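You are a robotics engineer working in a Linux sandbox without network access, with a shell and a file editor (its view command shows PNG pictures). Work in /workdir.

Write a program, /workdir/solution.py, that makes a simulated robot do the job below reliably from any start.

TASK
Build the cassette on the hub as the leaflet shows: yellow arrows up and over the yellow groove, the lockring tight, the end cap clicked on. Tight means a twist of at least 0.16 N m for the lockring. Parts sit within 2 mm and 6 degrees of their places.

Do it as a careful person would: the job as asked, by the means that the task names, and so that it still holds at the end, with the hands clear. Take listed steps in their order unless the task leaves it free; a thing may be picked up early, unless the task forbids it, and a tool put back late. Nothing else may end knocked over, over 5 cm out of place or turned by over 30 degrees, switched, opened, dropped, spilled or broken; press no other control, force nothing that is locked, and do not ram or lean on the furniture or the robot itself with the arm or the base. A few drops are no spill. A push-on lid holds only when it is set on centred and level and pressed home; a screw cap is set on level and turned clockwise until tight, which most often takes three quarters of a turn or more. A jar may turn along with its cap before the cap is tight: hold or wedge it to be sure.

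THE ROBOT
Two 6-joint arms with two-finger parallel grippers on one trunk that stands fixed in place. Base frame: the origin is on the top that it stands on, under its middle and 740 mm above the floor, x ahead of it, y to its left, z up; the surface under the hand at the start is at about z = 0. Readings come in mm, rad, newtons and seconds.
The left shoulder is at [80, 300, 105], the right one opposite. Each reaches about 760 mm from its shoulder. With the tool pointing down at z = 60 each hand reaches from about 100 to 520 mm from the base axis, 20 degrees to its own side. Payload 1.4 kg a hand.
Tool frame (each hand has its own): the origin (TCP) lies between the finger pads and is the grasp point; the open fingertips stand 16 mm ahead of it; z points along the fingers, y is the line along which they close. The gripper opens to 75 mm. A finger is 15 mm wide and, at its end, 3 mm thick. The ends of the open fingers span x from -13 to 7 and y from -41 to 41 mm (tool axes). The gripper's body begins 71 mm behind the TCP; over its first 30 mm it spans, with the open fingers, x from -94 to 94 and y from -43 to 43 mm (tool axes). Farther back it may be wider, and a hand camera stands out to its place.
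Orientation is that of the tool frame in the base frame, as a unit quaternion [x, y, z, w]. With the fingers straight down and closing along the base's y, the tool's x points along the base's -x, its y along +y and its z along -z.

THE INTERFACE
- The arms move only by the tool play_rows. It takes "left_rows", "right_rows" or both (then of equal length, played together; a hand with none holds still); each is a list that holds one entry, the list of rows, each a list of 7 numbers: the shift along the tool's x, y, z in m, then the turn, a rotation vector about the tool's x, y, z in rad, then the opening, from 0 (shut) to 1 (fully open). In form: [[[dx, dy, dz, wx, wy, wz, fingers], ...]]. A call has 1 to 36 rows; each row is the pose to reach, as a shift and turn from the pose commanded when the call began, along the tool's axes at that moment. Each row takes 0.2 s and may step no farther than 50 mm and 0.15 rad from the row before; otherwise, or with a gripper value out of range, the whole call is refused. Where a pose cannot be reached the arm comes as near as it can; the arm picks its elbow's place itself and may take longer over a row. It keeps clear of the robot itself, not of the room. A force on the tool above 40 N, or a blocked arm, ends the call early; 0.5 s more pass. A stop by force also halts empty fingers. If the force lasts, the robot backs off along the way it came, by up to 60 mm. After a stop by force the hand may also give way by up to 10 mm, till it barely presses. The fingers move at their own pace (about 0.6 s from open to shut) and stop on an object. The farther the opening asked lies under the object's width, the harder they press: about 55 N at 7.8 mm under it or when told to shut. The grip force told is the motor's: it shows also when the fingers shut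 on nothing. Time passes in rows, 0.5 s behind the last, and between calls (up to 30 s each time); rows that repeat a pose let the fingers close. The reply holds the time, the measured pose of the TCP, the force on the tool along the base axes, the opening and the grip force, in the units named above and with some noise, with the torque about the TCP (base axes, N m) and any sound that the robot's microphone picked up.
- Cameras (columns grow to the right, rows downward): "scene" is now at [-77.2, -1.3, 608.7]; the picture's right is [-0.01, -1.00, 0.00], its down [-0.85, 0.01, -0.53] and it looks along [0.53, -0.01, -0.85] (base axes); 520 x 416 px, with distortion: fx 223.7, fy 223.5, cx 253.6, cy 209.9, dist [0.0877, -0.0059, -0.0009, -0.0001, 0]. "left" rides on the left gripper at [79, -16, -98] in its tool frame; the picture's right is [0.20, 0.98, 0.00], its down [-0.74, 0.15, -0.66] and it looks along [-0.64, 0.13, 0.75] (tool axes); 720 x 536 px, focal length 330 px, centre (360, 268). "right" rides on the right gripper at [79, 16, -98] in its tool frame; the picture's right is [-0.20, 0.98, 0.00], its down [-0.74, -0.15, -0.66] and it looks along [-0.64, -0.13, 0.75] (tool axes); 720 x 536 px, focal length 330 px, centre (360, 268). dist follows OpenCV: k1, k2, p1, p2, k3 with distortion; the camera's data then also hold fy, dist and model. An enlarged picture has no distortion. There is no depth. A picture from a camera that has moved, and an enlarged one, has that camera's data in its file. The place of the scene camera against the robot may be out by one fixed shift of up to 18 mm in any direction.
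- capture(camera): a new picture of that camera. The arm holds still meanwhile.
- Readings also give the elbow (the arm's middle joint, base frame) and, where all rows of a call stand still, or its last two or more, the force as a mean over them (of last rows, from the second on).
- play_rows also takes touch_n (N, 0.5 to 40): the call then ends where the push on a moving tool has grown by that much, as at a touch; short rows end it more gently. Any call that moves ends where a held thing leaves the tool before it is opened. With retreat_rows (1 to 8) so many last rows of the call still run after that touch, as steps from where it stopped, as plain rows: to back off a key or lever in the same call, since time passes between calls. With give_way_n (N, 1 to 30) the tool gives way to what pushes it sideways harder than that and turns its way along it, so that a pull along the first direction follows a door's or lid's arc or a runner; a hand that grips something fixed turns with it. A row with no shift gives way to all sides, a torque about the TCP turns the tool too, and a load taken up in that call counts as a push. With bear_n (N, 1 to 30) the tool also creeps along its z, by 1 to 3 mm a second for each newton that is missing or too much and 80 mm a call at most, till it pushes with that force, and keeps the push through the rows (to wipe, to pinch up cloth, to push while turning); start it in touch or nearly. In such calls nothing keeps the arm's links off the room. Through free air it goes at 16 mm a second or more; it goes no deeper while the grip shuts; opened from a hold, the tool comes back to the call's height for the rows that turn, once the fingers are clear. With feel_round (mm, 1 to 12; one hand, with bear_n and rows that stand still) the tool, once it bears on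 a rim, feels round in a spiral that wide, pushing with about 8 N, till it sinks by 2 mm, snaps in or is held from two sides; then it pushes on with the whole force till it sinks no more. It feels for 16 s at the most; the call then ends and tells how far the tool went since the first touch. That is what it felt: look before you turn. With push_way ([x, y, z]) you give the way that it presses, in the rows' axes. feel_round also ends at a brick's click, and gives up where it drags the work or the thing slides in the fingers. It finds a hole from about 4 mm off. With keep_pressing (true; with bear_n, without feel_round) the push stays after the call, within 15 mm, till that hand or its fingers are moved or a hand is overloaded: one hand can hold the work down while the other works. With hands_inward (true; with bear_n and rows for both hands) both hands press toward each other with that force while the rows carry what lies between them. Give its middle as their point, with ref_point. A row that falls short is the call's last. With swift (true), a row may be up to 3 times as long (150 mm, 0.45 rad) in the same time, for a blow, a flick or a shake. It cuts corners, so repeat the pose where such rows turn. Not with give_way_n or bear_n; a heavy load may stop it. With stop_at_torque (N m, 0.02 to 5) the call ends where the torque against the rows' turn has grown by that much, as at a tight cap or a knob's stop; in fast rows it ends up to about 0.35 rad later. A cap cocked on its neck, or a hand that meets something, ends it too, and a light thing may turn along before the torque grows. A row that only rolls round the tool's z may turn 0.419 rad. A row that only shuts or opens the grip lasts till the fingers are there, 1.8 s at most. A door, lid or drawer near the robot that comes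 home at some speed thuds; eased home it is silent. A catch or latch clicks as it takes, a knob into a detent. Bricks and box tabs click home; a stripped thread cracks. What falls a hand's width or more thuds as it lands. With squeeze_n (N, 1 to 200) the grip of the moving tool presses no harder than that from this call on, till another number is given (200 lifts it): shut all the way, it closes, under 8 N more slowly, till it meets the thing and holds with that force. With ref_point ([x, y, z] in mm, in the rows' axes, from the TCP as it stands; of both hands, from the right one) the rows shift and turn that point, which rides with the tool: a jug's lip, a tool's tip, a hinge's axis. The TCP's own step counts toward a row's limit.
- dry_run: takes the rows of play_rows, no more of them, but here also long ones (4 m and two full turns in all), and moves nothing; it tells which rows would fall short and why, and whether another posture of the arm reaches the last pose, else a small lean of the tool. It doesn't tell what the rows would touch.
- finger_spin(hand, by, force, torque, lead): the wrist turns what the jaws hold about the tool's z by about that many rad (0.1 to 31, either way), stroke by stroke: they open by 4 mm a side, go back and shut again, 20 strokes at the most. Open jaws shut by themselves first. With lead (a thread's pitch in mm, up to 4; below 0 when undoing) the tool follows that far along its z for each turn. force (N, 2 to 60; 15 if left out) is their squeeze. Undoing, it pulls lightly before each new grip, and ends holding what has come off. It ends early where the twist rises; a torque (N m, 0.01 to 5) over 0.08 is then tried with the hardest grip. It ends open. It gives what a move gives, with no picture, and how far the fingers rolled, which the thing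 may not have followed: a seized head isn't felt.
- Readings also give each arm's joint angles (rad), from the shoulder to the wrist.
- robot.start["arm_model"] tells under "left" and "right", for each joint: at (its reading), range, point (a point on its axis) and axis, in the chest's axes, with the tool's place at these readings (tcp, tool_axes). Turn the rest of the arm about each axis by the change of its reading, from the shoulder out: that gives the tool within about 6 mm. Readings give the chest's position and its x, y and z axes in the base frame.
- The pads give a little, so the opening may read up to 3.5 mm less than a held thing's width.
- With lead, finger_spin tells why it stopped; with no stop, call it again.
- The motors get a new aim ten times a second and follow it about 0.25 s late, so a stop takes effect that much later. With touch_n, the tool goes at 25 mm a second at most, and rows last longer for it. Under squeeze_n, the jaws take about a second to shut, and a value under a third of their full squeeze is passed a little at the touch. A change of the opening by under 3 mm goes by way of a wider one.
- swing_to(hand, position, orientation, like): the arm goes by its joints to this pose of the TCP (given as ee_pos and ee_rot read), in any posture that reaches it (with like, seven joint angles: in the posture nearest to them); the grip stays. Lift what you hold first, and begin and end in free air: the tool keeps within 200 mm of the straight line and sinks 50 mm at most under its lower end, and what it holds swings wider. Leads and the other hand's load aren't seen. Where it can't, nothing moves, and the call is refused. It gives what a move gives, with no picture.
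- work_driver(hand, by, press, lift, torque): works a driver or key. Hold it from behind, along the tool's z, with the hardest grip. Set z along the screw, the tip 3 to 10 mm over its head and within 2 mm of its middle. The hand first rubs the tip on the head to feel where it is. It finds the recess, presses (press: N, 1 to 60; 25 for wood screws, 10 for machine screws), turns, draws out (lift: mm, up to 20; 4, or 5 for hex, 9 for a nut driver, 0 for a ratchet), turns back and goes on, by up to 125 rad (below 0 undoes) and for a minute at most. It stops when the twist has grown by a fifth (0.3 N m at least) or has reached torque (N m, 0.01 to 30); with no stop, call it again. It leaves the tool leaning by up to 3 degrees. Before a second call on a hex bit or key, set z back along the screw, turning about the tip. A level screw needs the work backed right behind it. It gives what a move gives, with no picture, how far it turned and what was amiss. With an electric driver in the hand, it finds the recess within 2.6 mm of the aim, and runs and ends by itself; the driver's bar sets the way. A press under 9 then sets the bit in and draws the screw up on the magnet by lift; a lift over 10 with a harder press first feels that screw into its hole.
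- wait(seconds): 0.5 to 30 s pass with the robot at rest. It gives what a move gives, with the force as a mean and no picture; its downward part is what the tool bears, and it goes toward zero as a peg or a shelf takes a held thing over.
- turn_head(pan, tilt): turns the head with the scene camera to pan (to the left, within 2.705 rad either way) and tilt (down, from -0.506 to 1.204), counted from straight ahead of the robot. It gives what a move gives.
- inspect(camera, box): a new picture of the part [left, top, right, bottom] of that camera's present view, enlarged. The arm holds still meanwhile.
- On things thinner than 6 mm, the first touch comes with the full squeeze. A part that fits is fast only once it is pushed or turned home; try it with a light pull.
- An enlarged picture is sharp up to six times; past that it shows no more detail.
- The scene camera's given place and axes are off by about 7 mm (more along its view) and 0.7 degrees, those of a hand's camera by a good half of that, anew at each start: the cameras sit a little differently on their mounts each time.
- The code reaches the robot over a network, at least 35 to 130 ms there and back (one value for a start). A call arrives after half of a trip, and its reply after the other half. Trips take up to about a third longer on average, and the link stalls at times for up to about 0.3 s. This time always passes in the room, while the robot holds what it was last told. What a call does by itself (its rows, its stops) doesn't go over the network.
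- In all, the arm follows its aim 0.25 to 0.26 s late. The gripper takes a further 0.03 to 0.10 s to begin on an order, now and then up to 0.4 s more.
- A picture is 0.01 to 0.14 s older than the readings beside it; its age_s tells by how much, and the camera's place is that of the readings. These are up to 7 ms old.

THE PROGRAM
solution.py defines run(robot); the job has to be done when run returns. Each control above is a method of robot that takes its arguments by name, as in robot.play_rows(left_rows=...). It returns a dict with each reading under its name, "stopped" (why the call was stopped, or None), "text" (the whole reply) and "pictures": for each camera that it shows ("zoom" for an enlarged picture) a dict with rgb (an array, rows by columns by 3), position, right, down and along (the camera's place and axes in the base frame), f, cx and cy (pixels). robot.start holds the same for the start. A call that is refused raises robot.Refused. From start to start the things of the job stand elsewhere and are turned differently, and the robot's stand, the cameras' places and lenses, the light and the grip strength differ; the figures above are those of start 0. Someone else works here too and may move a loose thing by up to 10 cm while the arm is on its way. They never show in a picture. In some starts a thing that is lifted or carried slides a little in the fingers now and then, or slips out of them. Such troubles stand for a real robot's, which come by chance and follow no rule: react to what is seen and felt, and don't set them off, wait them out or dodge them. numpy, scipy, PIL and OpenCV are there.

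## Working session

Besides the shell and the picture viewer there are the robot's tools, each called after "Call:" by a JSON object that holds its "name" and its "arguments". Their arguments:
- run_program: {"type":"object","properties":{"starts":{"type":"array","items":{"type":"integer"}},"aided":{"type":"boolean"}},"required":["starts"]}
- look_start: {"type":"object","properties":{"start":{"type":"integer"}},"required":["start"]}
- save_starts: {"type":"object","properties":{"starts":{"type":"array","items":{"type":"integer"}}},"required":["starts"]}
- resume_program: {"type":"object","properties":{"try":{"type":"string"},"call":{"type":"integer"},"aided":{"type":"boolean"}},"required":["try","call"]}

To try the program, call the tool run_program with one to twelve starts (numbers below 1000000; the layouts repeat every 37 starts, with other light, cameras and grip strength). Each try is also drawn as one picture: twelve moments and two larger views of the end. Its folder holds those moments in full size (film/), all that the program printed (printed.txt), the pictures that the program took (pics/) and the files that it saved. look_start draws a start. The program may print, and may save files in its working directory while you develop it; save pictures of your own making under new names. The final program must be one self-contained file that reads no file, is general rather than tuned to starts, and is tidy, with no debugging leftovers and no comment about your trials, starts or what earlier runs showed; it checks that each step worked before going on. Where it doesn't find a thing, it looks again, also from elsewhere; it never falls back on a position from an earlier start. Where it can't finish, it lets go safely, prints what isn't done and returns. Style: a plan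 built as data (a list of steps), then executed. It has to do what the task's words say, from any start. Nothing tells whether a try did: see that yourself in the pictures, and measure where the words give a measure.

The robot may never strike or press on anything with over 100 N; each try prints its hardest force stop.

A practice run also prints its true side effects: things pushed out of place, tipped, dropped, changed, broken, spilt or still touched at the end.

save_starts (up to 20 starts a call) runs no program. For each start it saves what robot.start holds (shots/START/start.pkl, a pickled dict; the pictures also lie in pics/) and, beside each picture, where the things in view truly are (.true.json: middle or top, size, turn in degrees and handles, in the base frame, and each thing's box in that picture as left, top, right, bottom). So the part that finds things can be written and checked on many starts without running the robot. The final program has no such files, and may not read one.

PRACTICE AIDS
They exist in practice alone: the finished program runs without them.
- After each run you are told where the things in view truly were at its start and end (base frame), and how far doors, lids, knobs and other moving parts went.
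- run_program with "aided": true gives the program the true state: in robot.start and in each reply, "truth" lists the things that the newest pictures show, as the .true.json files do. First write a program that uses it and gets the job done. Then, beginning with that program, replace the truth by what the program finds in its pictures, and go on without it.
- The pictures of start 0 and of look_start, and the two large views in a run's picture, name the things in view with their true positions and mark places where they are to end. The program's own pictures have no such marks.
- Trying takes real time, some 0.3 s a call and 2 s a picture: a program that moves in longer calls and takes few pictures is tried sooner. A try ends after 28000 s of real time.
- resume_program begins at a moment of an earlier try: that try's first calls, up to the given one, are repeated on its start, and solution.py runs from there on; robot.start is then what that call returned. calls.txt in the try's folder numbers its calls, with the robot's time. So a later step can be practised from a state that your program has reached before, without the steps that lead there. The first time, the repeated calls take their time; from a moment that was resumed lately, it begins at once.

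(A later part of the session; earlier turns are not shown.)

```bash
cd /workdir/src; cat f_cell.py g_survey.py h_grips.py
```

```text
# ---------------------------------------------------------------------------------- work place

def block_distance(points, blocks):
    """Distance from points to the nearest of some blocks."""
    beyond = np.abs(points[:, None] - blocks[:, :3]) - blocks[:, 3:6]
    flat = np.hypot(beyond[..., 0].clip(0), beyond[..., 1].clip(0)) + beyond[..., :2].max(-1).clip(None, 0) - blocks[:, 6]
    return (np.hypot(flat.clip(0), beyond[..., 2].clip(0)) + np.maximum(flat, beyond[..., 2]).clip(None, 0)).min(1)


class Cell:
    """The robot, the things around it and what is believed about them."""

    def __init__(self, robot):
        self.robot, self.belief, self.random = robot, Belief(), np.random.default_rng(1)
        self.right, self.left = self.arms = Arm(self, "right", 1), Arm(self, "left", -1)
        data = robot.start["pictures"]["scene"]
        self.head = Node(self.belief, None, camera_pose(data), spread(0, 0))
        self.scene = Camera(self.belief, "scene", self.head, np.eye(4), spread((7, 7, 11), 0.6), data)
        self.table = Node(self.belief, None, np.eye(4), spread((0, 0, 2), (0.05, 0.05, 0)))
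        self.things = []
        self.add("head post", post_shape(), self.table, np.eye(4), spread(0, 0))

    def add(self, name, shape, parent, value, sigma):
        self.things.append(Thing(self.belief, name, shape, parent, value, sigma))
        return self.things[-1]

    def other(self, arm):
        return self.left if arm is self.right else self.right

    # ---- seeing

    def hidden(self, points, eye, thing):
        hidden = np.zeros(len(points), bool)
        if not isinstance(thing.shape, FingerShape) and len(points):
            for arm in self.arms:
                hidden |= arm.hides(points, eye)
            for cover in self.things:
                local = inv(cover.pose())
                if cover is not thing and cover.shape.rings and not cover.lost:
                    hidden |= behind_rings(apply(local, points), apply(local, eye), cover.shape.rings)
                if cover is not thing and cover.shape.screen is not None:
                    hidden |= behind_planes(apply(local, points), apply(local, eye), cover.shape.screen)
        return hidden

    def picture(self, camera, point=None, radius=None):
        """A picture of the whole view, or of a ball around a point."""
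        box = [0, 0, *map(int, camera.size)] if point is None else camera.box(point, radius)
        data = self.robot.inspect(camera=camera.name, box=box)["pictures"]["zoom"]
        if camera is self.scene:
            self.head.value = camera_pose(data)
        return Picture(data, camera)

    def fit(self, pictures, things, least=None):
        """Corrects the belief by pictures, unless one of the things in least matches worse than
        its value there. Returns whether it did."""
        kept = self.belief.keep()
        self.quality = refine(self.belief, pictures, things, self.hidden, self.random)
        if any(self.quality[thing] < value for thing, value in (least or {}).items()):
            self.belief.restore(kept)
            return False
        return True

    def scan(self, picture, shape, poses):
        """How well the colours of a shape show in a picture, for each of many poses (0 to 1)."""
        scores = []
        for colour, spots, wanted in shape.spots:
            pixels = picture.project(apply(poses, spots))
            shown = picture.sample(cv2.blur(picture.colour(colour), (5, 5)), pixels)
            scores.append(((shown if wanted else 1 - shown) * picture.inside(pixels)).mean(-1))
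        return np.prod(scores, 0)

    def viewpoint(self, arm, point, distance, way, play=20.0, avoid=(), radius=20.0):
        """A posture from which the hand's camera sees a point and a radius around it past the shut
        fingers, from about a distance and a direction. The other arm may be in the postures in avoid."""
        count, random, way, other = 16000, self.random, unit(np.asarray(way, float)), self.other(arm)
        ways = unit(way + random.normal(size=(count, 3)) * random.uniform(0.05, 0.9, (count, 1)))
        ranges = distance * random.uniform(0.85, 1.6, count)
        eyes = np.tile(np.eye(4), (count, 1, 1))
        across = unit(np.cross(ways, random.normal(size=(count, 3))))
        eyes[:, :3] = np.stack([across, np.cross(across, ways), -ways, point + ways * ranges[:, None]], -1)
        aside, below = random.uniform(-25, 25, count), random.uniform(17, 28, count)
        q, room = arm.solve(eyes @ rx(-below) @ ry(aside) @ inv(arm.camera.value))
        cost = (np.degrees(np.arccos(np.clip(ways @ way, -1, 1))) / play + 3 * np.abs(np.log(ranges / distance))
                + 0.25 * norm(q - arm.tool.true()) + np.abs(aside) / 60 + 2 * (0.3 - room).clip(0))
        others, able = list(avoid) or [other.tool.true()], np.flatnonzero((room > 0.08) & (ways[:, 2] > 0.25))
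        hidden = np.mean([other.hides(eyes[able, :3, 3], spot, posture) for posture in others
                          for spot in point + level(circle(radius, 6)[0], 0)], 0)
        order = able[np.argsort(cost[able] + 8 * hidden)][:1500]
        for first in range(0, len(order), 100):
            some = q[order[first:first + 100]]
            clear = self.clearance(arm, some, SLIT, others=others) > 26
            if clear.any():
                return some[clear.argmax()]
        raise Trouble(f"the {arm.name} camera finds no free view")

    # ---- keeping clear

    def clearance(self, arm, postures, width=None, ignore=(), others=None):
        """The least distance of an arm from the table, the things, the other arm and its own base."""
        centres, radii, link = arm.balls(postures, width, arm.held not in ignore)
        moving = link > 0
        base = norm(centres[:, link > 3, None] - centres[:, None, link < 2]) - radii[link > 3, None] - radii[link < 2]
        centres, radii = centres[:, moving], radii[moving]
        gaps = centres[..., 2] - self.table.pose()[2, 3] + (0 if self.table not in ignore else 1e3)
        other = self.other(arm)
        for thing in self.things:
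            if thing.shape.bulk and thing not in ignore and not thing.lost and thing is not arm.held and thing is not other.held:
                blocks, local = np.array(thing.shape.bulk), apply(inv(thing.pose()), centres)
                reach = (np.abs(blocks[:, :3]) + blocks[:, 3:6] + blocks[:, 6:] * [1, 1, 0]).max(0)
                near = (np.abs(local) < reach + 45 + radii[:, None]).all(-1)
                gaps[near] = np.minimum(gaps[near], block_distance(local[near], blocks))
        gaps = np.minimum((gaps - radii).min(1), base.min((1, 2)) + 18)
        for q in [other.tool.true()] if others is None else others:
            theirs, sizes, _ = other.balls(q)
            gaps = np.minimum(gaps, (distances(centres, theirs) - radii[:, None] - sizes).min((1, 2)))
        return np.minimum(gaps, 45)

    def route(self, arm, goal, width, ignore=()):
        """Postures that lead to a goal with room to spare: the shortest way through a random road map."""
        start = arm.tool.true()
        ends = np.array([start, goal])
        end_gaps, end_places = self.clearance(arm, ends, width, ignore), forward(arm.side, ends)[:, :3, 3]

        def free(q):
            away = norm(forward(arm.side, q)[:, None, :3, 3] - end_places)
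            return self.clearance(arm, q, width, ignore) >= np.minimum((end_gaps - 2 + 0.006 * margin * away).min(1), margin)

        raised = np.array([np.r_[q[0], -0.3, 1.4, 0.9, q[4:]] for q in ends])
        exits, room = arm.solve(np.array([shift(0, 0, up) @ T @ shift(0, 0, -back) for T in forward(arm.side, ends)
                                          for up, back in ((50, 0), (110, 0), (0, 50), (60, 40))]))
        hints = np.vstack([ends, raised, exits[room > 0.05]])
        for count, margin in ((0, 30), (40, 30), (100, 25), (150, 20), (250, 14), (250, 10)):
            mix = self.random.dirichlet([1.6 / len(hints)] * len(hints), count) @ hints
            extra = np.clip(mix + self.random.normal(size=(count, 6)) * 0.15, LOW + 0.12, HIGH - 0.12)
            extra = np.vstack([extra[extra[:, 2] > 0.6], hints[4:]])
            nodes = np.vstack([ends, extra[free(extra)] if len(extra) else extra])
            cost = norm((nodes[:, None] - nodes) * [2, 2, 1.5, 1, 0.7, 0.4]) + 0.3
            checked = np.eye(len(nodes), dtype=bool)
            for _ in range(150):
                before = dijkstra(cost, indices=0, return_predecessors=True)[1]
                if before[1] < 0:
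                    break
                path = [1]
                while path[0]:
                    path.insert(0, before[path[0]])
                for a, b in zip(path, path[1:]):
                    steps = 3 + int(cost[a, b] * 12)
                    if not checked[a, b] and not free(np.linspace(nodes[a], nodes[b], steps)).all():
                        cost[a, b] = cost[b, a] = 0
                        break
                    checked[a, b] = checked[b, a] = True
                else:
                    return nodes[path[1:]]
        raise Trouble(f"the {arm.name} arm finds no free way")


# -------------------------------------------------------------------------------------- survey

PARKED = np.array([-1.9, 0.15, 1.35, 0.85, 1.57, 0])
ON_TRAY = {"14": ((-24, 35), 148), "13": ((-96, 105), 171), "12": ((-24, -105), 194), "11": ((-96, -35), 217)}
SPACER_POSTS = [(-24, 105), (48, 105), (-96, 35), (-24, -35), (48, -35), (-96, -105), (48, -105)]


class Survey(Cell):
    """Finds the fixtures and calibrates the arms on them."""

    def open_view(self):
        """Lifts both hands, calibrates their cameras on the fingers and turns the arms aside."""
        for arm in self.arms:
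            raised = np.r_[arm.tool.q[0], -0.35, 1.35, 1.15, 1.57, 0]
            if not arm.follow([np.r_[arm.tool.q[0], -0.2, arm.tool.q[2:]], raised], FULL_OPENING):
                raise Trouble(f"the {arm.name} arm cannot be raised")
            for stop in (np.r_[PARKED[0], raised[1:]], PARKED):
                tips = apply(arm.pose(), (0, 0, -8))
                self.fit([self.picture(arm.camera, tips, 42)], [arm.fingers], {arm.fingers: 0.5})
                if not arm.follow([stop]):
                    raise Trouble(f"the {arm.name} arm cannot be turned aside")
            if arm.camera.doubt(arm.tool)[2] > 1.5:
                raise Trouble(f"the {arm.name} camera does not see its fingers")

    def locate(self, picture, name, shape, xs, ys, yaws, tilt=0.0, sigma=(8, 2)):
        places = grid(xs, ys, yaws)
        poses = rz(places[:, 2]) @ ry(tilt)
        poses[:, :2, 3] = places[:, :2]
        scores = np.concatenate([self.scan(picture, shape, part) for part in np.array_split(poses, 1 + len(poses) // 4000)])
        if scores.max() < 0.12:
            raise Trouble(f"the {name} is not in sight")
        base = Node(self.belief, self.table, poses[scores.argmax()] @ ry(-tilt), spread((sigma[0] * 2, sigma[0] * 2, 0.15), (0, 0, sigma[1] * 2)))
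        return self.add(name, shape, base, ry(tilt), spread(0, 0))

    def find_fixtures(self):
        for pan in (None, 0.0, -0.7, 0.7):
            if pan is not None:
                self.robot.turn_head(pan=pan, tilt=0.95)
            try:
                self.stand = self.locate(self.picture(self.scene), "hub", stand_shape(),
                                         np.arange(100, 620, 6), np.arange(-700, 700, 6), [0])
                break
            except Trouble:
                continue
        else:
            raise Trouble("the hub is not in sight")
        x, y = self.stand.pose()[:2, 3]
        self.hub = self.add("freehub", freehub_shape(), self.stand, shift(0, 0, TOP), spread(0.3, (0.05, 0.05, 0.3)))
        self.robot.turn_head(pan=float(np.arctan2(y, x + 60)), tilt=float(np.arctan2(560, np.hypot(x + 100, y))))
        span, yaws = np.arange(-60, 61, 4), np.arange(-12, 13, 3)
        pictures = [self.picture(self.scene, (x + dx, y + dy, z), radius)
                    for dx, dy, z, radius in ((0, -170, 20, 260), (0, 170, 20, 230), (230, 0, 130, 350))]
        self.tray = self.locate(pictures[0], "tray", tray_shape(), x + span, y - 220 + span, yaws)
        self.rack = self.locate(pictures[1], "rack", rack_shape(), x + span, y + 220 + span, yaws)
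        self.leaflet = self.locate(pictures[2], "leaflet", leaflet_shape(), x + 170 + 2 * span, y + 2.5 * span,
                                   1.5 * yaws, LEAN - 90)
        self.fixtures = [self.stand, self.hub, self.tray, self.rack]
        self.lay_out()
        for picture, things in zip(pictures, ([self.tray], [self.rack], [self.leaflet])):
            self.fit([picture], [self.stand, self.hub] + things)

    def lay_out(self):
        """Expects the parts in their holders, and keeps the arms off the neighbours' work."""
        self.parts = {}
        for teeth, (x, y) in SLOTS.items():
            shape = sprocket_shape(teeth)
            place = shift(x + SHEET / 2, y, 8.2 + shape.radius) @ ry(-90)
            self.parts[str(teeth)] = self.add(f"{teeth}-tooth sprocket", shape, self.rack, place, spread((0.5, 1, 0.7), (0.3, 1, 2)))
        lying = spread((0.7, 0.7, 0.1), (0.1, 0.1, 3))
        for key, (post, yaw) in ON_TRAY.items():
            shape = sprocket_shape(int(key), SPACER if int(key) < 13 else 0)
            self.parts[key] = self.add(f"{key}-tooth sprocket", shape, self.tray, shift(*post, 24) @ rz(yaw), lying)
        for k, post in enumerate(SPACER_POSTS, 1):
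            self.parts[f"s{k}"] = self.add(f"spacer {k}", spacer_shape(), self.tray, shift(*post, 24), lying * [1, 1, 1, 1, 1, 0])
        for key, shape in (("lockring", lockring_shape()), ("end cap", cap_shape())):
            self.parts[key] = self.add(key, shape, self.table, np.eye(4), spread(0, 0))
            self.parts[key].lost = True
        self.add("next work places", neighbours_shape(), self.stand, np.eye(4), spread(0, 0))

    def calibrate(self):
        """Looks at the fixtures with each hand from several sides."""
        for arm in self.arms:
            plate = self.tray if arm is self.right else self.rack
            views = [(self.stand, 260, (-0.4, -0.4, 1)), (plate, 260, (-0.5, 0.1, 1)), (self.hub, 190, (-0.1, -0.7, 1)),
                     (self.hub, 190, (-0.6, 0.1, 1))]
            good = 0
            for thing, distance, way in views:
                point = apply(thing.pose(), (0, 0, 70 if thing is self.stand else 0))
                try:
                    arm.travel(self.viewpoint(arm, point, distance, np.multiply(way, (1, arm.side, 1))), SLIT)
                except Trouble:
                    continue
                good += self.fit([self.picture(arm.camera)], self.fixtures, {thing: 0.35})
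                if thing is self.hub:
                    self.fit([self.picture(arm.camera, apply(thing.pose(), (0, 0, -15)), 40)], [self.hub, self.stand], {thing: 0.35})
            if good < 2:
                raise Trouble(f"the {arm.name} camera does not make out the fixtures")
            arm.travel(np.r_[-0.6, PARKED[1:]])


# --------------------------------------------------------------------------------------- grips

TIP_RADIUS, PAD = 21.5, 11.5
FINGER_CORNERS = np.array([(3, 15.2), (5.1, 3), (-7, 16), (-27, -10)])


class Grips:
    """Ways to hold a part: poses of the tool in the part's frame, with their costs. The fingers
    reach over the part by entry. A pinch holds the two faces; the other grips hold the rim. Grips
    of the same style differ only by a turn about the part's axis."""

    def __init__(self, poses, costs, styles, entry, width, squeeze):
        self.poses, self.costs, self.styles, self.entry = poses, costs, styles, entry
        self.width, self.squeeze, self.pinch = width, squeeze, width == SHEET
        self.opening = min(FULL_OPENING, width + (20 if self.pinch else 13))

    def __getitem__(self, k):
        return Grips(self.poses[k], self.costs[k], self.styles[k], self.entry, self.width, self.squeeze)

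    def backed_off(self, mm):
        """The tool on its way to the grip, with the finger tips some mm short of the part."""
        return self.poses @ shift(0, 0, -self.entry - mm)

    def sides(self):
        """The directions in which the hand stands from the part's axis, in degrees."""
        return np.degrees(np.arctan2(-self.poses[..., 1, 2], -self.poses[..., 0, 2]))


def shifts(x, y, z):
    x, y, z = np.broadcast_arrays(x, y, z)
    poses = np.tile(np.eye(4), x.shape + (1, 1))
    poses[..., :3, 3] = np.stack([x, y, z], -1)
    return poses


def pinch_grips(shape):
    """Grips on the faces, pointing at the bore or a little aside of it."""
    turn, aside, roll = grid(np.arange(-180, 180, 5), [-30, -15, 0, 15, 30], [-90, 90]).T
    tips = shifts(TIP_RADIUS + 5 * np.abs(np.sin(np.radians(aside))), 0, shape.height - SHEET / 2)
    poses = rz(turn) @ tips @ rz(aside) @ ry(-90) @ rz(roll) @ shift(1.5, 0, -16)
    return Grips(poses, np.abs(aside) * 3 / shape.teeth ** 2, aside + roll * 10, shape.radius - TIP_RADIUS, SHEET, 200)


def rim_grips(shape, depths, leans):
    """Grips across the part from above, with the fingers reaching below its top by one of the
    depths; the first depth is the best. On a sprocket the pads meet two teeth."""
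    turns, odd = np.arange(0, 360, 10.0), shape.teeth % 2
    if shape.teeth:
        count = shape.teeth * (1 + odd)
        turns = 360 / count * (np.arange(count) + odd / 2) + 90
    turn, lean, depth = grid(turns, leans, depths).T
    drop = (polar(1, lean) @ (FINGER_CORNERS - (-0.8, PAD))[:, ::-1].T).max(1)
    pads = shifts(2.2 * odd * np.sign(np.sin(np.radians((turn + 90) * shape.teeth))), 0, shape.height - depth + drop)
    poses = rz(turn) @ pads @ ry(-lean) @ DOWN @ shift(0.8, 0, -PAD)
    costs = np.sqrt(np.abs(lean - 27) + 4) / 12 - 1 / 6 + 0.3 * (depth != depths[0])
    return Grips(poses, costs, lean + depth / 100, max(depths) + 2, 2 * shape.radius, 25)


def placing_grips(shape):
    """The grips with which a part can be set on the hub."""
    if shape.colour:
        return rim_grips(shape, (8.5,) if shape.entry else (6.3, 4), (-30, -15, 0, 10, 20, 27, 34, 42, 50, 62, 75, 90))
    if shape.radius > 31:
        return pinch_grips(shape)
    return rim_grips(shape, (3.8 if shape.teeth == 11 else 4.8,), (20, 27, 34, 42, 50))


def underside_grips(shape):
    """Grips for a part that lies upside down or on its side."""
    grips = rim_grips(shape, (7 if shape.entry else 9.5,), (-30, -15, 0, 15, 27, 42, 60, 75, 90))
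    grips.poses = shift(0, 0, shape.height) @ rx(180) @ grips.poses
    return grips
```

```bash
cd /workdir/src; cat i_handling.py j_stacking.py
```

```text
# ------------------------------------------------------------------------------------ handling

RESTING = np.r_[-0.6, PARKED[1:]]
SEAT_TURN = rz(180)


def joint_rating(first, second):
    """Ratings of all pairs; the worse of the two counts most."""
    return np.minimum(first[:, None], second) + 0.2 * (first[:, None] + second)


class Handling(Survey):
    """Takes parts and carries them."""

    def go(self, arm, goal, opening=None, ignore=()):
        """Travels, and lets the other arm make way if need be."""
        q = goal if goal.ndim == 1 else arm.solve(goal)[0]
        try:
            if self.clearance(arm, q[None], opening, ignore)[0] < min(15, self.clearance(arm, q[None], opening, ignore, [])[0]):
                raise Trouble("the other arm is in the way")
            self.route(arm, q, max(arm.width, opening or 0), ignore)
        except Trouble:
            self.other(arm).travel(RESTING)
        arm.travel(q, opening, ignore)

    # ---- choosing grips

    def rate(self, arm, poses, width, ignore, needed):
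        """How good each of some ways is. A way is a column of tool poses; each row has to keep the
        distance in needed. A way that cannot be gone gets minus infinity."""
        q, room = arm.solve(poses)
        room = room.min(0)
        able = np.flatnonzero(room > 0.05)
        rating = np.full(len(room), -np.inf)
        if len(able):
            spare = np.min([self.clearance(arm, row[able], width, ignore, []) - least for row, least in zip(q, needed)], 0)
            rating[able] = np.where(spare > 0, np.sqrt(np.minimum(room[able] / 0.4, 1)) + 0.7 * np.sqrt(np.clip(spare / 15, 0, 1)), -np.inf)
        return rating

    def rate_picks(self, arm, part, grips, here=None):
        """Ratings of grips for taking a part from where it is, or from another pose."""
        here = part.pose() if here is None else here
        poses = np.array([here @ grips.poses, here @ grips.backed_off(20), shift(0, 0, 30) @ here @ grips.poses])
        return self.rate(arm, poses, grips.opening, (part, self.holder(part)), (1.5, 8, 8)) - grips.costs

    def holder(self, part):
        return part.parent if part.parent in self.fixtures else None

    def over_hub(self, height):
        return self.hub.pose() @ shift(0, 0, height) @ SEAT_TURN

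    def on_hub(self):
        return [thing for thing in self.things if self.hub in (thing, thing.parent)]

    def rate_places(self, arm, part, grips):
        low = part.shape.entry - 7
        poses = np.array([self.over_hub(low) @ grips.poses, self.over_hub(28) @ grips.poses,
                          self.over_hub(low) @ grips.backed_off(15)])
        rating = self.rate(arm, poses, grips.opening, self.on_hub(), (5, 10, 8)) - grips.costs
        if grips.pinch:
            for height in np.linspace(self.stack_top() + 4, low, 3, endpoint=False):
                deep = self.over_hub(height) @ grips.poses
                rating -= 0.17 * np.isinf(self.rate(arm, deep[None], 6, self.on_hub() + [self.stand], (2,)))
        return rating

    def stack(self):
        return [part for part in self.parts.values() if part.parent is self.hub and not part.shape.colour]

    def stack_top(self):
        return sum(part.shape.height for part in self.stack()) - 36.2

    def choose(self, part, grips, picks, places):
        """The rating of the best grip for both taking a part and setting it on the hub, and its two
        numbers: a round part may be set on with another turn."""
        alike = np.eye(len(picks), dtype=bool) if part.shape.teeth else grips.styles[:, None] == grips.styles
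        ratings = np.where(alike, joint_rating(picks, places), -np.inf)
        return ratings.max(), *np.unravel_index(ratings.argmax(), ratings.shape)

    def meeting(self, giver, part, ours, offered, theirs, wanted):
        """The best way to pass a part to the other hand, by the ratings of the grips for each: the
        numbers of the two grips and the pose of the part, or None."""
        taker = self.other(giver)
        first, second = (np.flatnonzero(np.isfinite(rating)) for rating in (offered, wanted))
        if not len(first) or not len(second):
            return None
        (these, radii), (those, sizes) = giver.hand_balls(ours.opening), taker.hand_balls(theirs.opening)
        needed = radii + 0.035 * norm(these) + (sizes + 0.035 * norm(those))[:, None] + 1
        those = apply(theirs.poses[second], those)
        gaps = np.array([(distances(those, balls) - needed).min((1, 2)) for balls in apply(ours.poses[first], these)])
        worth = np.where(gaps > 0, joint_rating(offered[first], wanted[second]) + 0.04 * np.minimum(gaps, 12), -np.inf)
        poses = shifts(*self.random.uniform((220, -220, 180), (420, 160, 340), (8000, 3)).T)
        poses[:, :3, :3] = Rotation.from_quat(self.random.normal(size=(len(poses), 4))).as_matrix()
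        best = -np.inf, None
        for k in np.argsort(-worth - 0.2 * self.random.random(worth.shape), None)[:min(20, np.isfinite(worth).sum())]:
            i, j = first[k // len(second)], second[k % len(second)]
            able = poses[giver.solve(poses @ ours.poses[i])[1] > 0.12]
            (q, room), (p, space) = (arm.solve(np.array([able @ grip.poses, able @ grip.backed_off(20)]))
                                     for arm, grip in ((giver, ours[i]), (taker, theirs[j])))
            room = np.minimum(room.min(0), space.min(0))
            for n in np.argsort(-room)[:12]:
                rating = worth.flat[k] + np.sqrt(np.clip(room[n] / 0.4, 0, 1))
                if (room[n] > 0.12 and rating > best[0]
                        and self.clearance(giver, q[:, n], ours.opening, (part,), []).min() > 30
                        and self.clearance(taker, p[:, n], theirs.opening, (part,), []).min() > 30
                        and (self.clearance(taker, p[:, n], theirs.opening, (part,), q[:1, n]) > (2, 12)).all()):
                    best = rating, (i, j, able[n])
        return best[1]

    def relay(self, giver, part, grips, offered, places):
        """Meetings that bring a part into a good grip for the hub. Where the hands would be in each
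        other's way, they pass it to and fro, a third of a turn further each time."""
        meetings, good = [], max(rating.max() for rating in places.values()) - 0.4
        for _ in range(3 * np.isfinite(offered).any()):
            taker = self.other(giver)
            last = self.meeting(giver, part, grips, offered, grips, np.where(places[taker] > good, places[taker], -np.inf))
            if last:
                return meetings + [last]
            further = np.abs(wrap(grips.sides() - grips.sides()[offered.argmax()] - 120)) < 12
            meetings.append(self.meeting(giver, part, grips, offered, grips, np.where(further, 1.5 - grips.costs, -np.inf)))
            if not meetings[-1]:
                break
            giver, offered = taker, np.where(np.arange(len(offered)) == meetings[-1][1], 1.5, -np.inf)
        return []

    # ---- looking

    def look_round(self, arm):
        """Places a hand against the fixtures."""
        return self.fit([self.picture(arm.camera)], self.fixtures)

    def close_up(self, arm, part):
        margin = 6 + 2 * norm(part.doubt(arm.camera)[:3])
        return self.picture(arm.camera, apply(part.pose(), (0, 0, part.shape.height / 2)), part.shape.radius + margin)

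    def tinted(self, picture, part):
        """Whether a part's colour shows where the part is believed to be."""
        shape = part.shape
        body = apply(part.pose(), np.vstack([level(circle(0.85 * shape.radius, 20)[0], z * shape.height) for z in (0.5, 0.7, 0.9)]))
        body = body[~self.hidden(body, picture.camera.pose()[:3, 3], part)]
        return len(body) > 0 and picture.sample(picture.colour(shape.colour), picture.project(body)).mean() > 0.4

    def recognise(self, picture, part):
        """Fits a part to a picture if its edges and its colour are there."""
        kept = self.belief.keep()
        if self.fit([picture], list(filter(None, (part, self.holder(part)))), {part: 0.34}):
            if not part.shape.colour or self.tinted(picture, part):
                return True
        self.belief.restore(kept)
        return False

    def read_arrow(self, picture, part):
        """Finds a sprocket and its arrow."""
        turns = np.arange(360.0)
        for _ in range(3):
            fitted = self.recognise(picture, part)
            scores = self.scan(picture, part.shape, part.pose() @ rz(turns))
            if scores.max() < 0.4:
                return False
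            x, y = (polar(1, turns) * scores[:, None] ** 4).sum(0)
            turn = np.degrees(np.arctan2(y, x))
            if fitted and abs(turn) < 5:
                return True
            part.value = part.value @ rz(turn)
            part.loosen(spread(0.3, (0, 0, 3)))
        return False

    def nearer_arm(self, point):
        return min(self.arms, key=lambda arm: norm(point[:2] - (60, -300 * arm.side)))

    def study(self, *keys):
        """Reads the arrows of some sprockets, from as few places as will do."""
        left = [self.parts[key] for key in keys]
        for attempt in range(len(left) + 3):
            middle = np.mean([part.pose()[:3, 3] for part in (left if attempt == 0 else left[:1])], 0)
            arm = self.nearer_arm(middle)
            way = left[0].pose()[:3, 2] + (-0.3, 0, 0.9) + self.random.normal(size=3) * 0.1 * min(attempt, 3)
            self.go(arm, self.viewpoint(arm, middle, 270 if attempt == 0 else 200, way), SLIT)
            self.look_round(arm)
            left = [part for part in left
                    if not (arm.camera.shows(part.pose()[:3, 3]) and self.read_arrow(self.close_up(arm, part), part))]
            if not left:
                return
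        raise Trouble(f"the arrow of the {left[0].name} is not in sight")

    # ---- taking

    def grasp(self, arm, part, grip):
        """Closes on a part from a little way off."""
        self.look_round(arm)
        if not self.recognise(self.close_up(arm, part), part):
            raise Missing(part)
        near = grip.backed_off(-3 if grip.pinch else 3)
        arm.glide(part.pose() @ near, 6)
        if not self.recognise(self.close_up(arm, part), part):
            raise Missing(part)
        arm.settle(part.pose() @ near, 3, 2, tries=2)
        arm.glide(part.pose() @ grip.poses, 5)
        arm.settle(part.pose() @ grip.poses, 1.6 if grip.pinch else 1.0, 1.2, tries=3)
        arm.fingers_to(0, squeeze_n=grip.squeeze)
        if abs(arm.width - grip.width + 1) > 3:
            arm.fingers_to(grip.opening)
            arm.glide(part.pose() @ grip.backed_off(20), 6)
            raise Missing(part)

    def clasp(self, arm, part, grip):
        """Lets a part ride with a hand, centred between its pads."""
        ideal, believed = inv(grip.poses), inv(arm.pose()) @ part.pose()
        turn = offset(ideal, believed)[3:] * ([0, 0, 1] if grip.pinch else [1, 1, 0])
        value = ideal @ frame(turn=turn)
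        value[[0, 2], 3] = believed[[0, 2], 3]
        yaw = 2.5 * bool(part.shape.teeth)
        part.put(arm.tool, value, spread((1.5, 1.5, 0.5), (0.8, 0.8, yaw)) if grip.pinch else spread(1.0, (2.5, 2.5, yaw)))
        arm.held = part

    def take(self, arm, part, grip):
        self.go(arm, part.pose() @ grip.backed_off(20), grip.opening, (part,))
        self.grasp(arm, part, grip)
        self.clasp(arm, part, grip)
        arm.glide(shift(0, 0, 30) @ arm.pose(), 6)

    def hand_over(self, giver, part, pick, place, pose):
        taker = self.other(giver)
        self.go(giver, pose @ inv(part.value))
        self.look_round(giver)
        self.recognise(self.close_up(giver, part), part)
        taker.travel(part.pose() @ place.backed_off(20), place.opening)
        self.grasp(taker, part, place)
        away = giver.pose() @ inv(pick.poses) @ pick.backed_off(25)
        self.clasp(taker, part, place)
        giver.held = None
        giver.fingers_to(pick.opening)
        giver.glide(away, 8)

    def fetch(self, part):
        """Gets a part into a hand that can set it on the hub. Returns that hand and its grip."""
        grips = placing_grips(part.shape)
        picks = {arm: self.rate_picks(arm, part, grips) for arm in self.arms}
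        places = {arm: self.rate_places(arm, part, grips) for arm in self.arms}
        choices = {arm: self.choose(part, grips, picks[arm], places[arm]) for arm in self.arms}
        arm = max(self.arms, key=lambda arm: choices[arm][0] + 0.1 * arm.side)
        rating, pick, place = choices[arm]
        if rating < 1.05 and grips.pinch:
            good = max(rating.max() for rating in picks.values()) - 0.5
            relays = {giver: self.relay(giver, part, grips, np.where(picks[giver] > good, picks[giver], -np.inf), places)
                      for giver in self.arms}
            giver = min(self.arms, key=lambda arm: len(relays[arm]) or np.inf)
            if relays[giver]:
                self.take(giver, part, grips[relays[giver][0][0]])
                for pick, place, pose in relays[giver]:
                    self.hand_over(giver, part, grips[pick], grips[place], pose)
                    giver = self.other(giver)
                return giver, grips[place]
        if np.isinf(rating):
            return None, None
        self.take(arm, part, grips[pick])
        part.value = part.value @ grips.poses[pick] @ inv(grips.poses[place])
        return arm, grips[place]

    # ---- putting aside

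    def room_at(self, points, part):
        """How far points are from all things but one part."""
        return np.min([block_distance(apply(inv(thing.pose()), points), np.array(thing.shape.bulk)) for thing in self.things
                       if thing.shape.bulk and thing is not part and not thing.lost], 0)

    def free_spot(self, part):
        """A place on the table between the arms with room around it."""
        spots = level(grid(np.arange(150, 400, 10), np.arange(-240, 60, 10)), self.table.pose()[2, 3])
        room = np.minimum(self.room_at(spots, part), norm(spots[:, :2] - self.hub.pose()[:2, 3]) - 90)
        return shift(*spots[(np.minimum(room, 65) - 0.1 * norm(spots[:, :2] - (220, -100))).argmax()])

    def set_down(self, arm, part, grip, spot):
        self.go(arm, shift(0, 0, 30) @ spot @ grip.poses)
        self.look_round(arm)
        self.recognise(self.close_up(arm, part), part)
        arm.glide(shift(0, 0, 6) @ spot @ inv(part.value), 5)
        arm.settle(shift(0, 0, 4) @ spot, 2.5, 3, part.value, 2)
        arm.glide(shift(0, 0, -1) @ spot @ inv(part.value), 2)
        arm.fingers_to(grip.opening)
        arm.held = None
        part.put(self.table, inv(self.table.pose()) @ shift(*part.pose()[:2, 3], spot[2, 3]), spread((3, 3, 1), (1, 1, 0)))
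        arm.glide(shift(0, 0, 10) @ arm.pose() @ shift(0, 0, -25), 6)

    def stand_up(self, part):
        """Stands a loose part upright at a free spot. If it has to be turned over, it changes hands."""
        spot, tops, unders = self.free_spot(part), placing_grips(part.shape), underside_grips(part.shape)
        settings = {arm: self.rate_picks(arm, part, tops, spot) for arm in self.arms}
        (rating, pick, place), arm = max(((self.choose(part, tops, self.rate_picks(arm, part, tops), settings[arm]), arm)
                                          for arm in self.arms), key=lambda choice: choice[0][0])
        if np.isfinite(rating):
            self.take(arm, part, tops[pick])
            part.value = part.value @ tops.poses[pick] @ inv(tops.poses[place])
            return self.set_down(arm, part, tops[place], spot)
        offers = [(self.rate_picks(arm, part, grips), arm, grips) for arm in self.arms for grips in (unders, tops)]
        for picks, arm, grips in sorted(offers, key=lambda offer: -offer[0].max()):
            meeting = self.meeting(arm, part, grips, picks, tops, settings[self.other(arm)])
            if meeting:
                self.take(arm, part, grips[meeting[0]])
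                self.hand_over(arm, part, grips[meeting[0]], tops[meeting[1]], meeting[2])
                return self.set_down(self.other(arm), part, tops[meeting[1]], spot)
        raise Trouble(f"no hand reaches the {part.name}")


# ------------------------------------------------------------------------------------ stacking

class Stacking(Handling):
    """Sets parts on the hub."""

    def error(self, part, height=0.0):
        """Shift (mm) and turn (degrees) of a part from its place at a height over the hub."""
        error = offset(self.over_hub(height), part.pose())
        return error[:3], np.degrees(error[3:]) * [1, 1, bool(part.shape.teeth)]

    def height(self, part):
        return self.error(part)[0][2]

    def post_watch(self, arm, tools, radius):
        """Brings the free hand's camera to where it sees the other hand work in some poses."""
        watcher, ways, top = self.other(arm), arm.solve(np.array(tools))[0], self.hub.pose()[:3, 3]
        own = unit((tools[0] @ arm.camera.value)[:3, 3] - top)
        home = unit(links(watcher.side, watcher.tool.q)[0, :3, 3] - top)
        way = unit(np.r_[home[:2] - 0.5 * own[:2], 0]) * (0.5 if radius > 31 else 1.0) + (0, 0, 1)
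        self.go(watcher, self.viewpoint(watcher, top, 165, way, 15, ways), SLIT)
        self.look_round(watcher)

    def hub_pictures(self, part, arms):
        middle = (self.hub.pose()[:3, 3] + apply(part.pose(), (0, 0, part.shape.height / 2))) / 2
        return [self.picture(arm.camera, middle, np.clip(part.shape.radius + 6, 26, 42)) for arm in arms]

    def watch(self, part, arms, slip=0.0):
        """Measures a part against the hub; it may have slipped in the fingers by about slip."""
        part.loosen(spread(0.1 + slip, np.multiply(0.2 + 3 * slip, (1, 1, bool(part.shape.teeth)))))
        pictures = self.hub_pictures(part, arms)
        for doubt in (0, 2, 5):
            part.loosen(spread(doubt, np.multiply(2 * doubt, (1, 1, bool(part.shape.teeth)))))
            if self.fit(pictures, [part, self.hub], {part: 0.38}):
                return
        raise Missing(part)

    def bring(self, arm, part):
        """Carries a part to just over its entry."""
        entry = part.shape.entry
        self.post_watch(arm, [self.over_hub(height) @ inv(part.value) for height in (0, 40, entry - 20)], part.shape.radius)
        self.go(arm, self.over_hub(28) @ inv(part.value))
        self.look_round(arm)
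        self.watch(part, self.arms)
        arm.glide(self.over_hub(19) @ inv(part.value), 5)
        arm.settle(self.over_hub(19), 2.5, 1.5, part.value, 2)
        if entry < 10:
            arm.glide(self.over_hub(entry + 6) @ inv(part.value), 5)

    def thread(self, arm, part, deep):
        """Works a part down past the height deep: lines it up, sets it on and stirs it under a light push."""
        entry, watcher = part.shape.entry, self.other(arm)
        for attempt in range(8):
            for look in range(3):
                self.watch(part, self.arms if attempt and not look else [watcher], 0.3 * bool(attempt))
                move, turn = self.error(part, entry + 5)
                if norm(move[:2]) < 1.4 and abs(move[2]) < 3 and norm(turn) < 1.5:
                    break
                arm.settle(self.over_hub(entry + 5), 0.8, 1.0, part.value, 2)
            hover, start, point = arm.aim, part.pose(), self.hub.pose()[:3, 3]
            goal = self.over_hub(entry - 2.5) @ rz((0, 0, 1, -1, 0, 2, -2, 0)[attempt])
            aims = arm.aims_for([between(start, goal, k) @ inv(part.value) for k in (0.3, 0.6, 0.85, 1)])
            touch = aims[-1]
            arm.play(np.vstack([aims, touch + arm.lean([(0, 0, -1), (0, 0, -2.5)], point)]))
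            steps = np.arange(1, 25)
            stir = np.c_[polar(np.minimum(0.3 + steps / 12, (25 - steps) / 4), 72 * steps), -np.maximum(1, steps - 20)]
            for forces in (None, stir):
                if forces is not None:
                    arm.play(touch + arm.lean(forces, point))
                if abs(self.height(part) - deep) < 1.2:
                    self.watch(part, self.arms, 0.3)
                move, turn = self.error(part)
                if move[2] < deep and norm(move[:2]) < 2.5:
                    return
            arm.play(arm.ramp(arm.aim, hover, 5))
            arm.glide(self.over_hub(entry + 7) @ inv(part.value), 4)
        raise Trouble(f"the {part.name} does not go on the hub")

    def lowest(self, part, back):
        """How low a pinched sprocket can be carried with the fingers drawn back by some mm."""
        floor, top = self.stack_top(), -36.2
        for below in self.stack():
            top += below.shape.height
            overlap = below.shape.radius - TIP_RADIUS - back
            if overlap > 0:
                floor = max(floor, top + 2 + np.interp(overlap, (0, 8, 24, 38), (3, 3.5, 7, 12)))
        return floor + 0.5

    def let_down(self, arm, part, grip):
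        """Slides a part down as far as the fingers can follow and lets it go. The fingers leave a
        pinched sprocket downwards, so that it cannot wedge on the splines."""
        seat, held = self.stack_top(), inv(part.value)
        backs = np.arange(0, grip.entry + 8, 4.0) if grip.pinch else np.zeros(1)
        heights = np.array([self.lowest(part, back) for back in backs]) if grip.pinch else np.array([seat + (part.shape.height < 3) * 2.5])
        for _ in range(30):
            poses = shifts(0, 0, heights - seat) @ self.over_hub(seat) @ held @ shifts(0, 0, -backs)
            q, room = arm.solve(poses)
            blocked = (self.clearance(arm, q, grip.width + 4, self.on_hub() + [part, self.stand]) < 1) | (room < 0.01)
            heights = heights + blocked
        if heights[0] < self.height(part) - 1:
            arm.glide(poses[0], 4)
        if heights[0] < self.height(part) - 2.5:
            arm.play(arm.aim + arm.lean(np.c_[polar(1, 90 * np.arange(8)), np.full(8, -1.5)], self.hub.pose()[:3, 3]))
        arm.fingers_to(grip.width + (3.2 if grip.pinch else 10))
        arm.held = None
        part.put(self.hub, shift(0, 0, seat) @ SEAT_TURN, spread((0.2, 0.2, 0.25), (0.3, 0.3, 1.2 * bool(part.shape.teeth))))
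        if grip.pinch:
            arm.play(arm.aims_for([*poses[1:], shift(0, 0, 4) @ poses[-1] @ shift(0, 0, -8), shift(0, 0, 12) @ poses[-1] @ shift(0, 0, -16)]))
        else:
            arm.glide(shift(0, 0, 30) @ arm.pose(), 8)

    def seated(self, part, watcher):
        """Whether a part lies at its place, a sprocket with its arrow over the groove."""
        place, (picture,) = part.value, self.hub_pictures(part, [watcher])
        kept = self.belief.keep()
        if self.fit([picture], [part, self.hub], {part: 0.38}):
            error = offset(place, part.value)
            if abs(error[2]) < 0.8 and norm(error[3:5]) < 0.03:
                return True
        self.belief.restore(kept)
        return False

    def mount(self, key):
        """Sets a sprocket or a spacer on the splines."""
        part = self.parts[key]
        arm, grip = self.fetch(part)
        self.bring(arm, part)
        self.thread(arm, part, max(-4.0, self.stack_top() + 0.7))
        self.let_down(arm, part, grip)
        if not self.seated(part, self.other(arm)) and not self.seated(part, arm):
            print("not seated", key)
```

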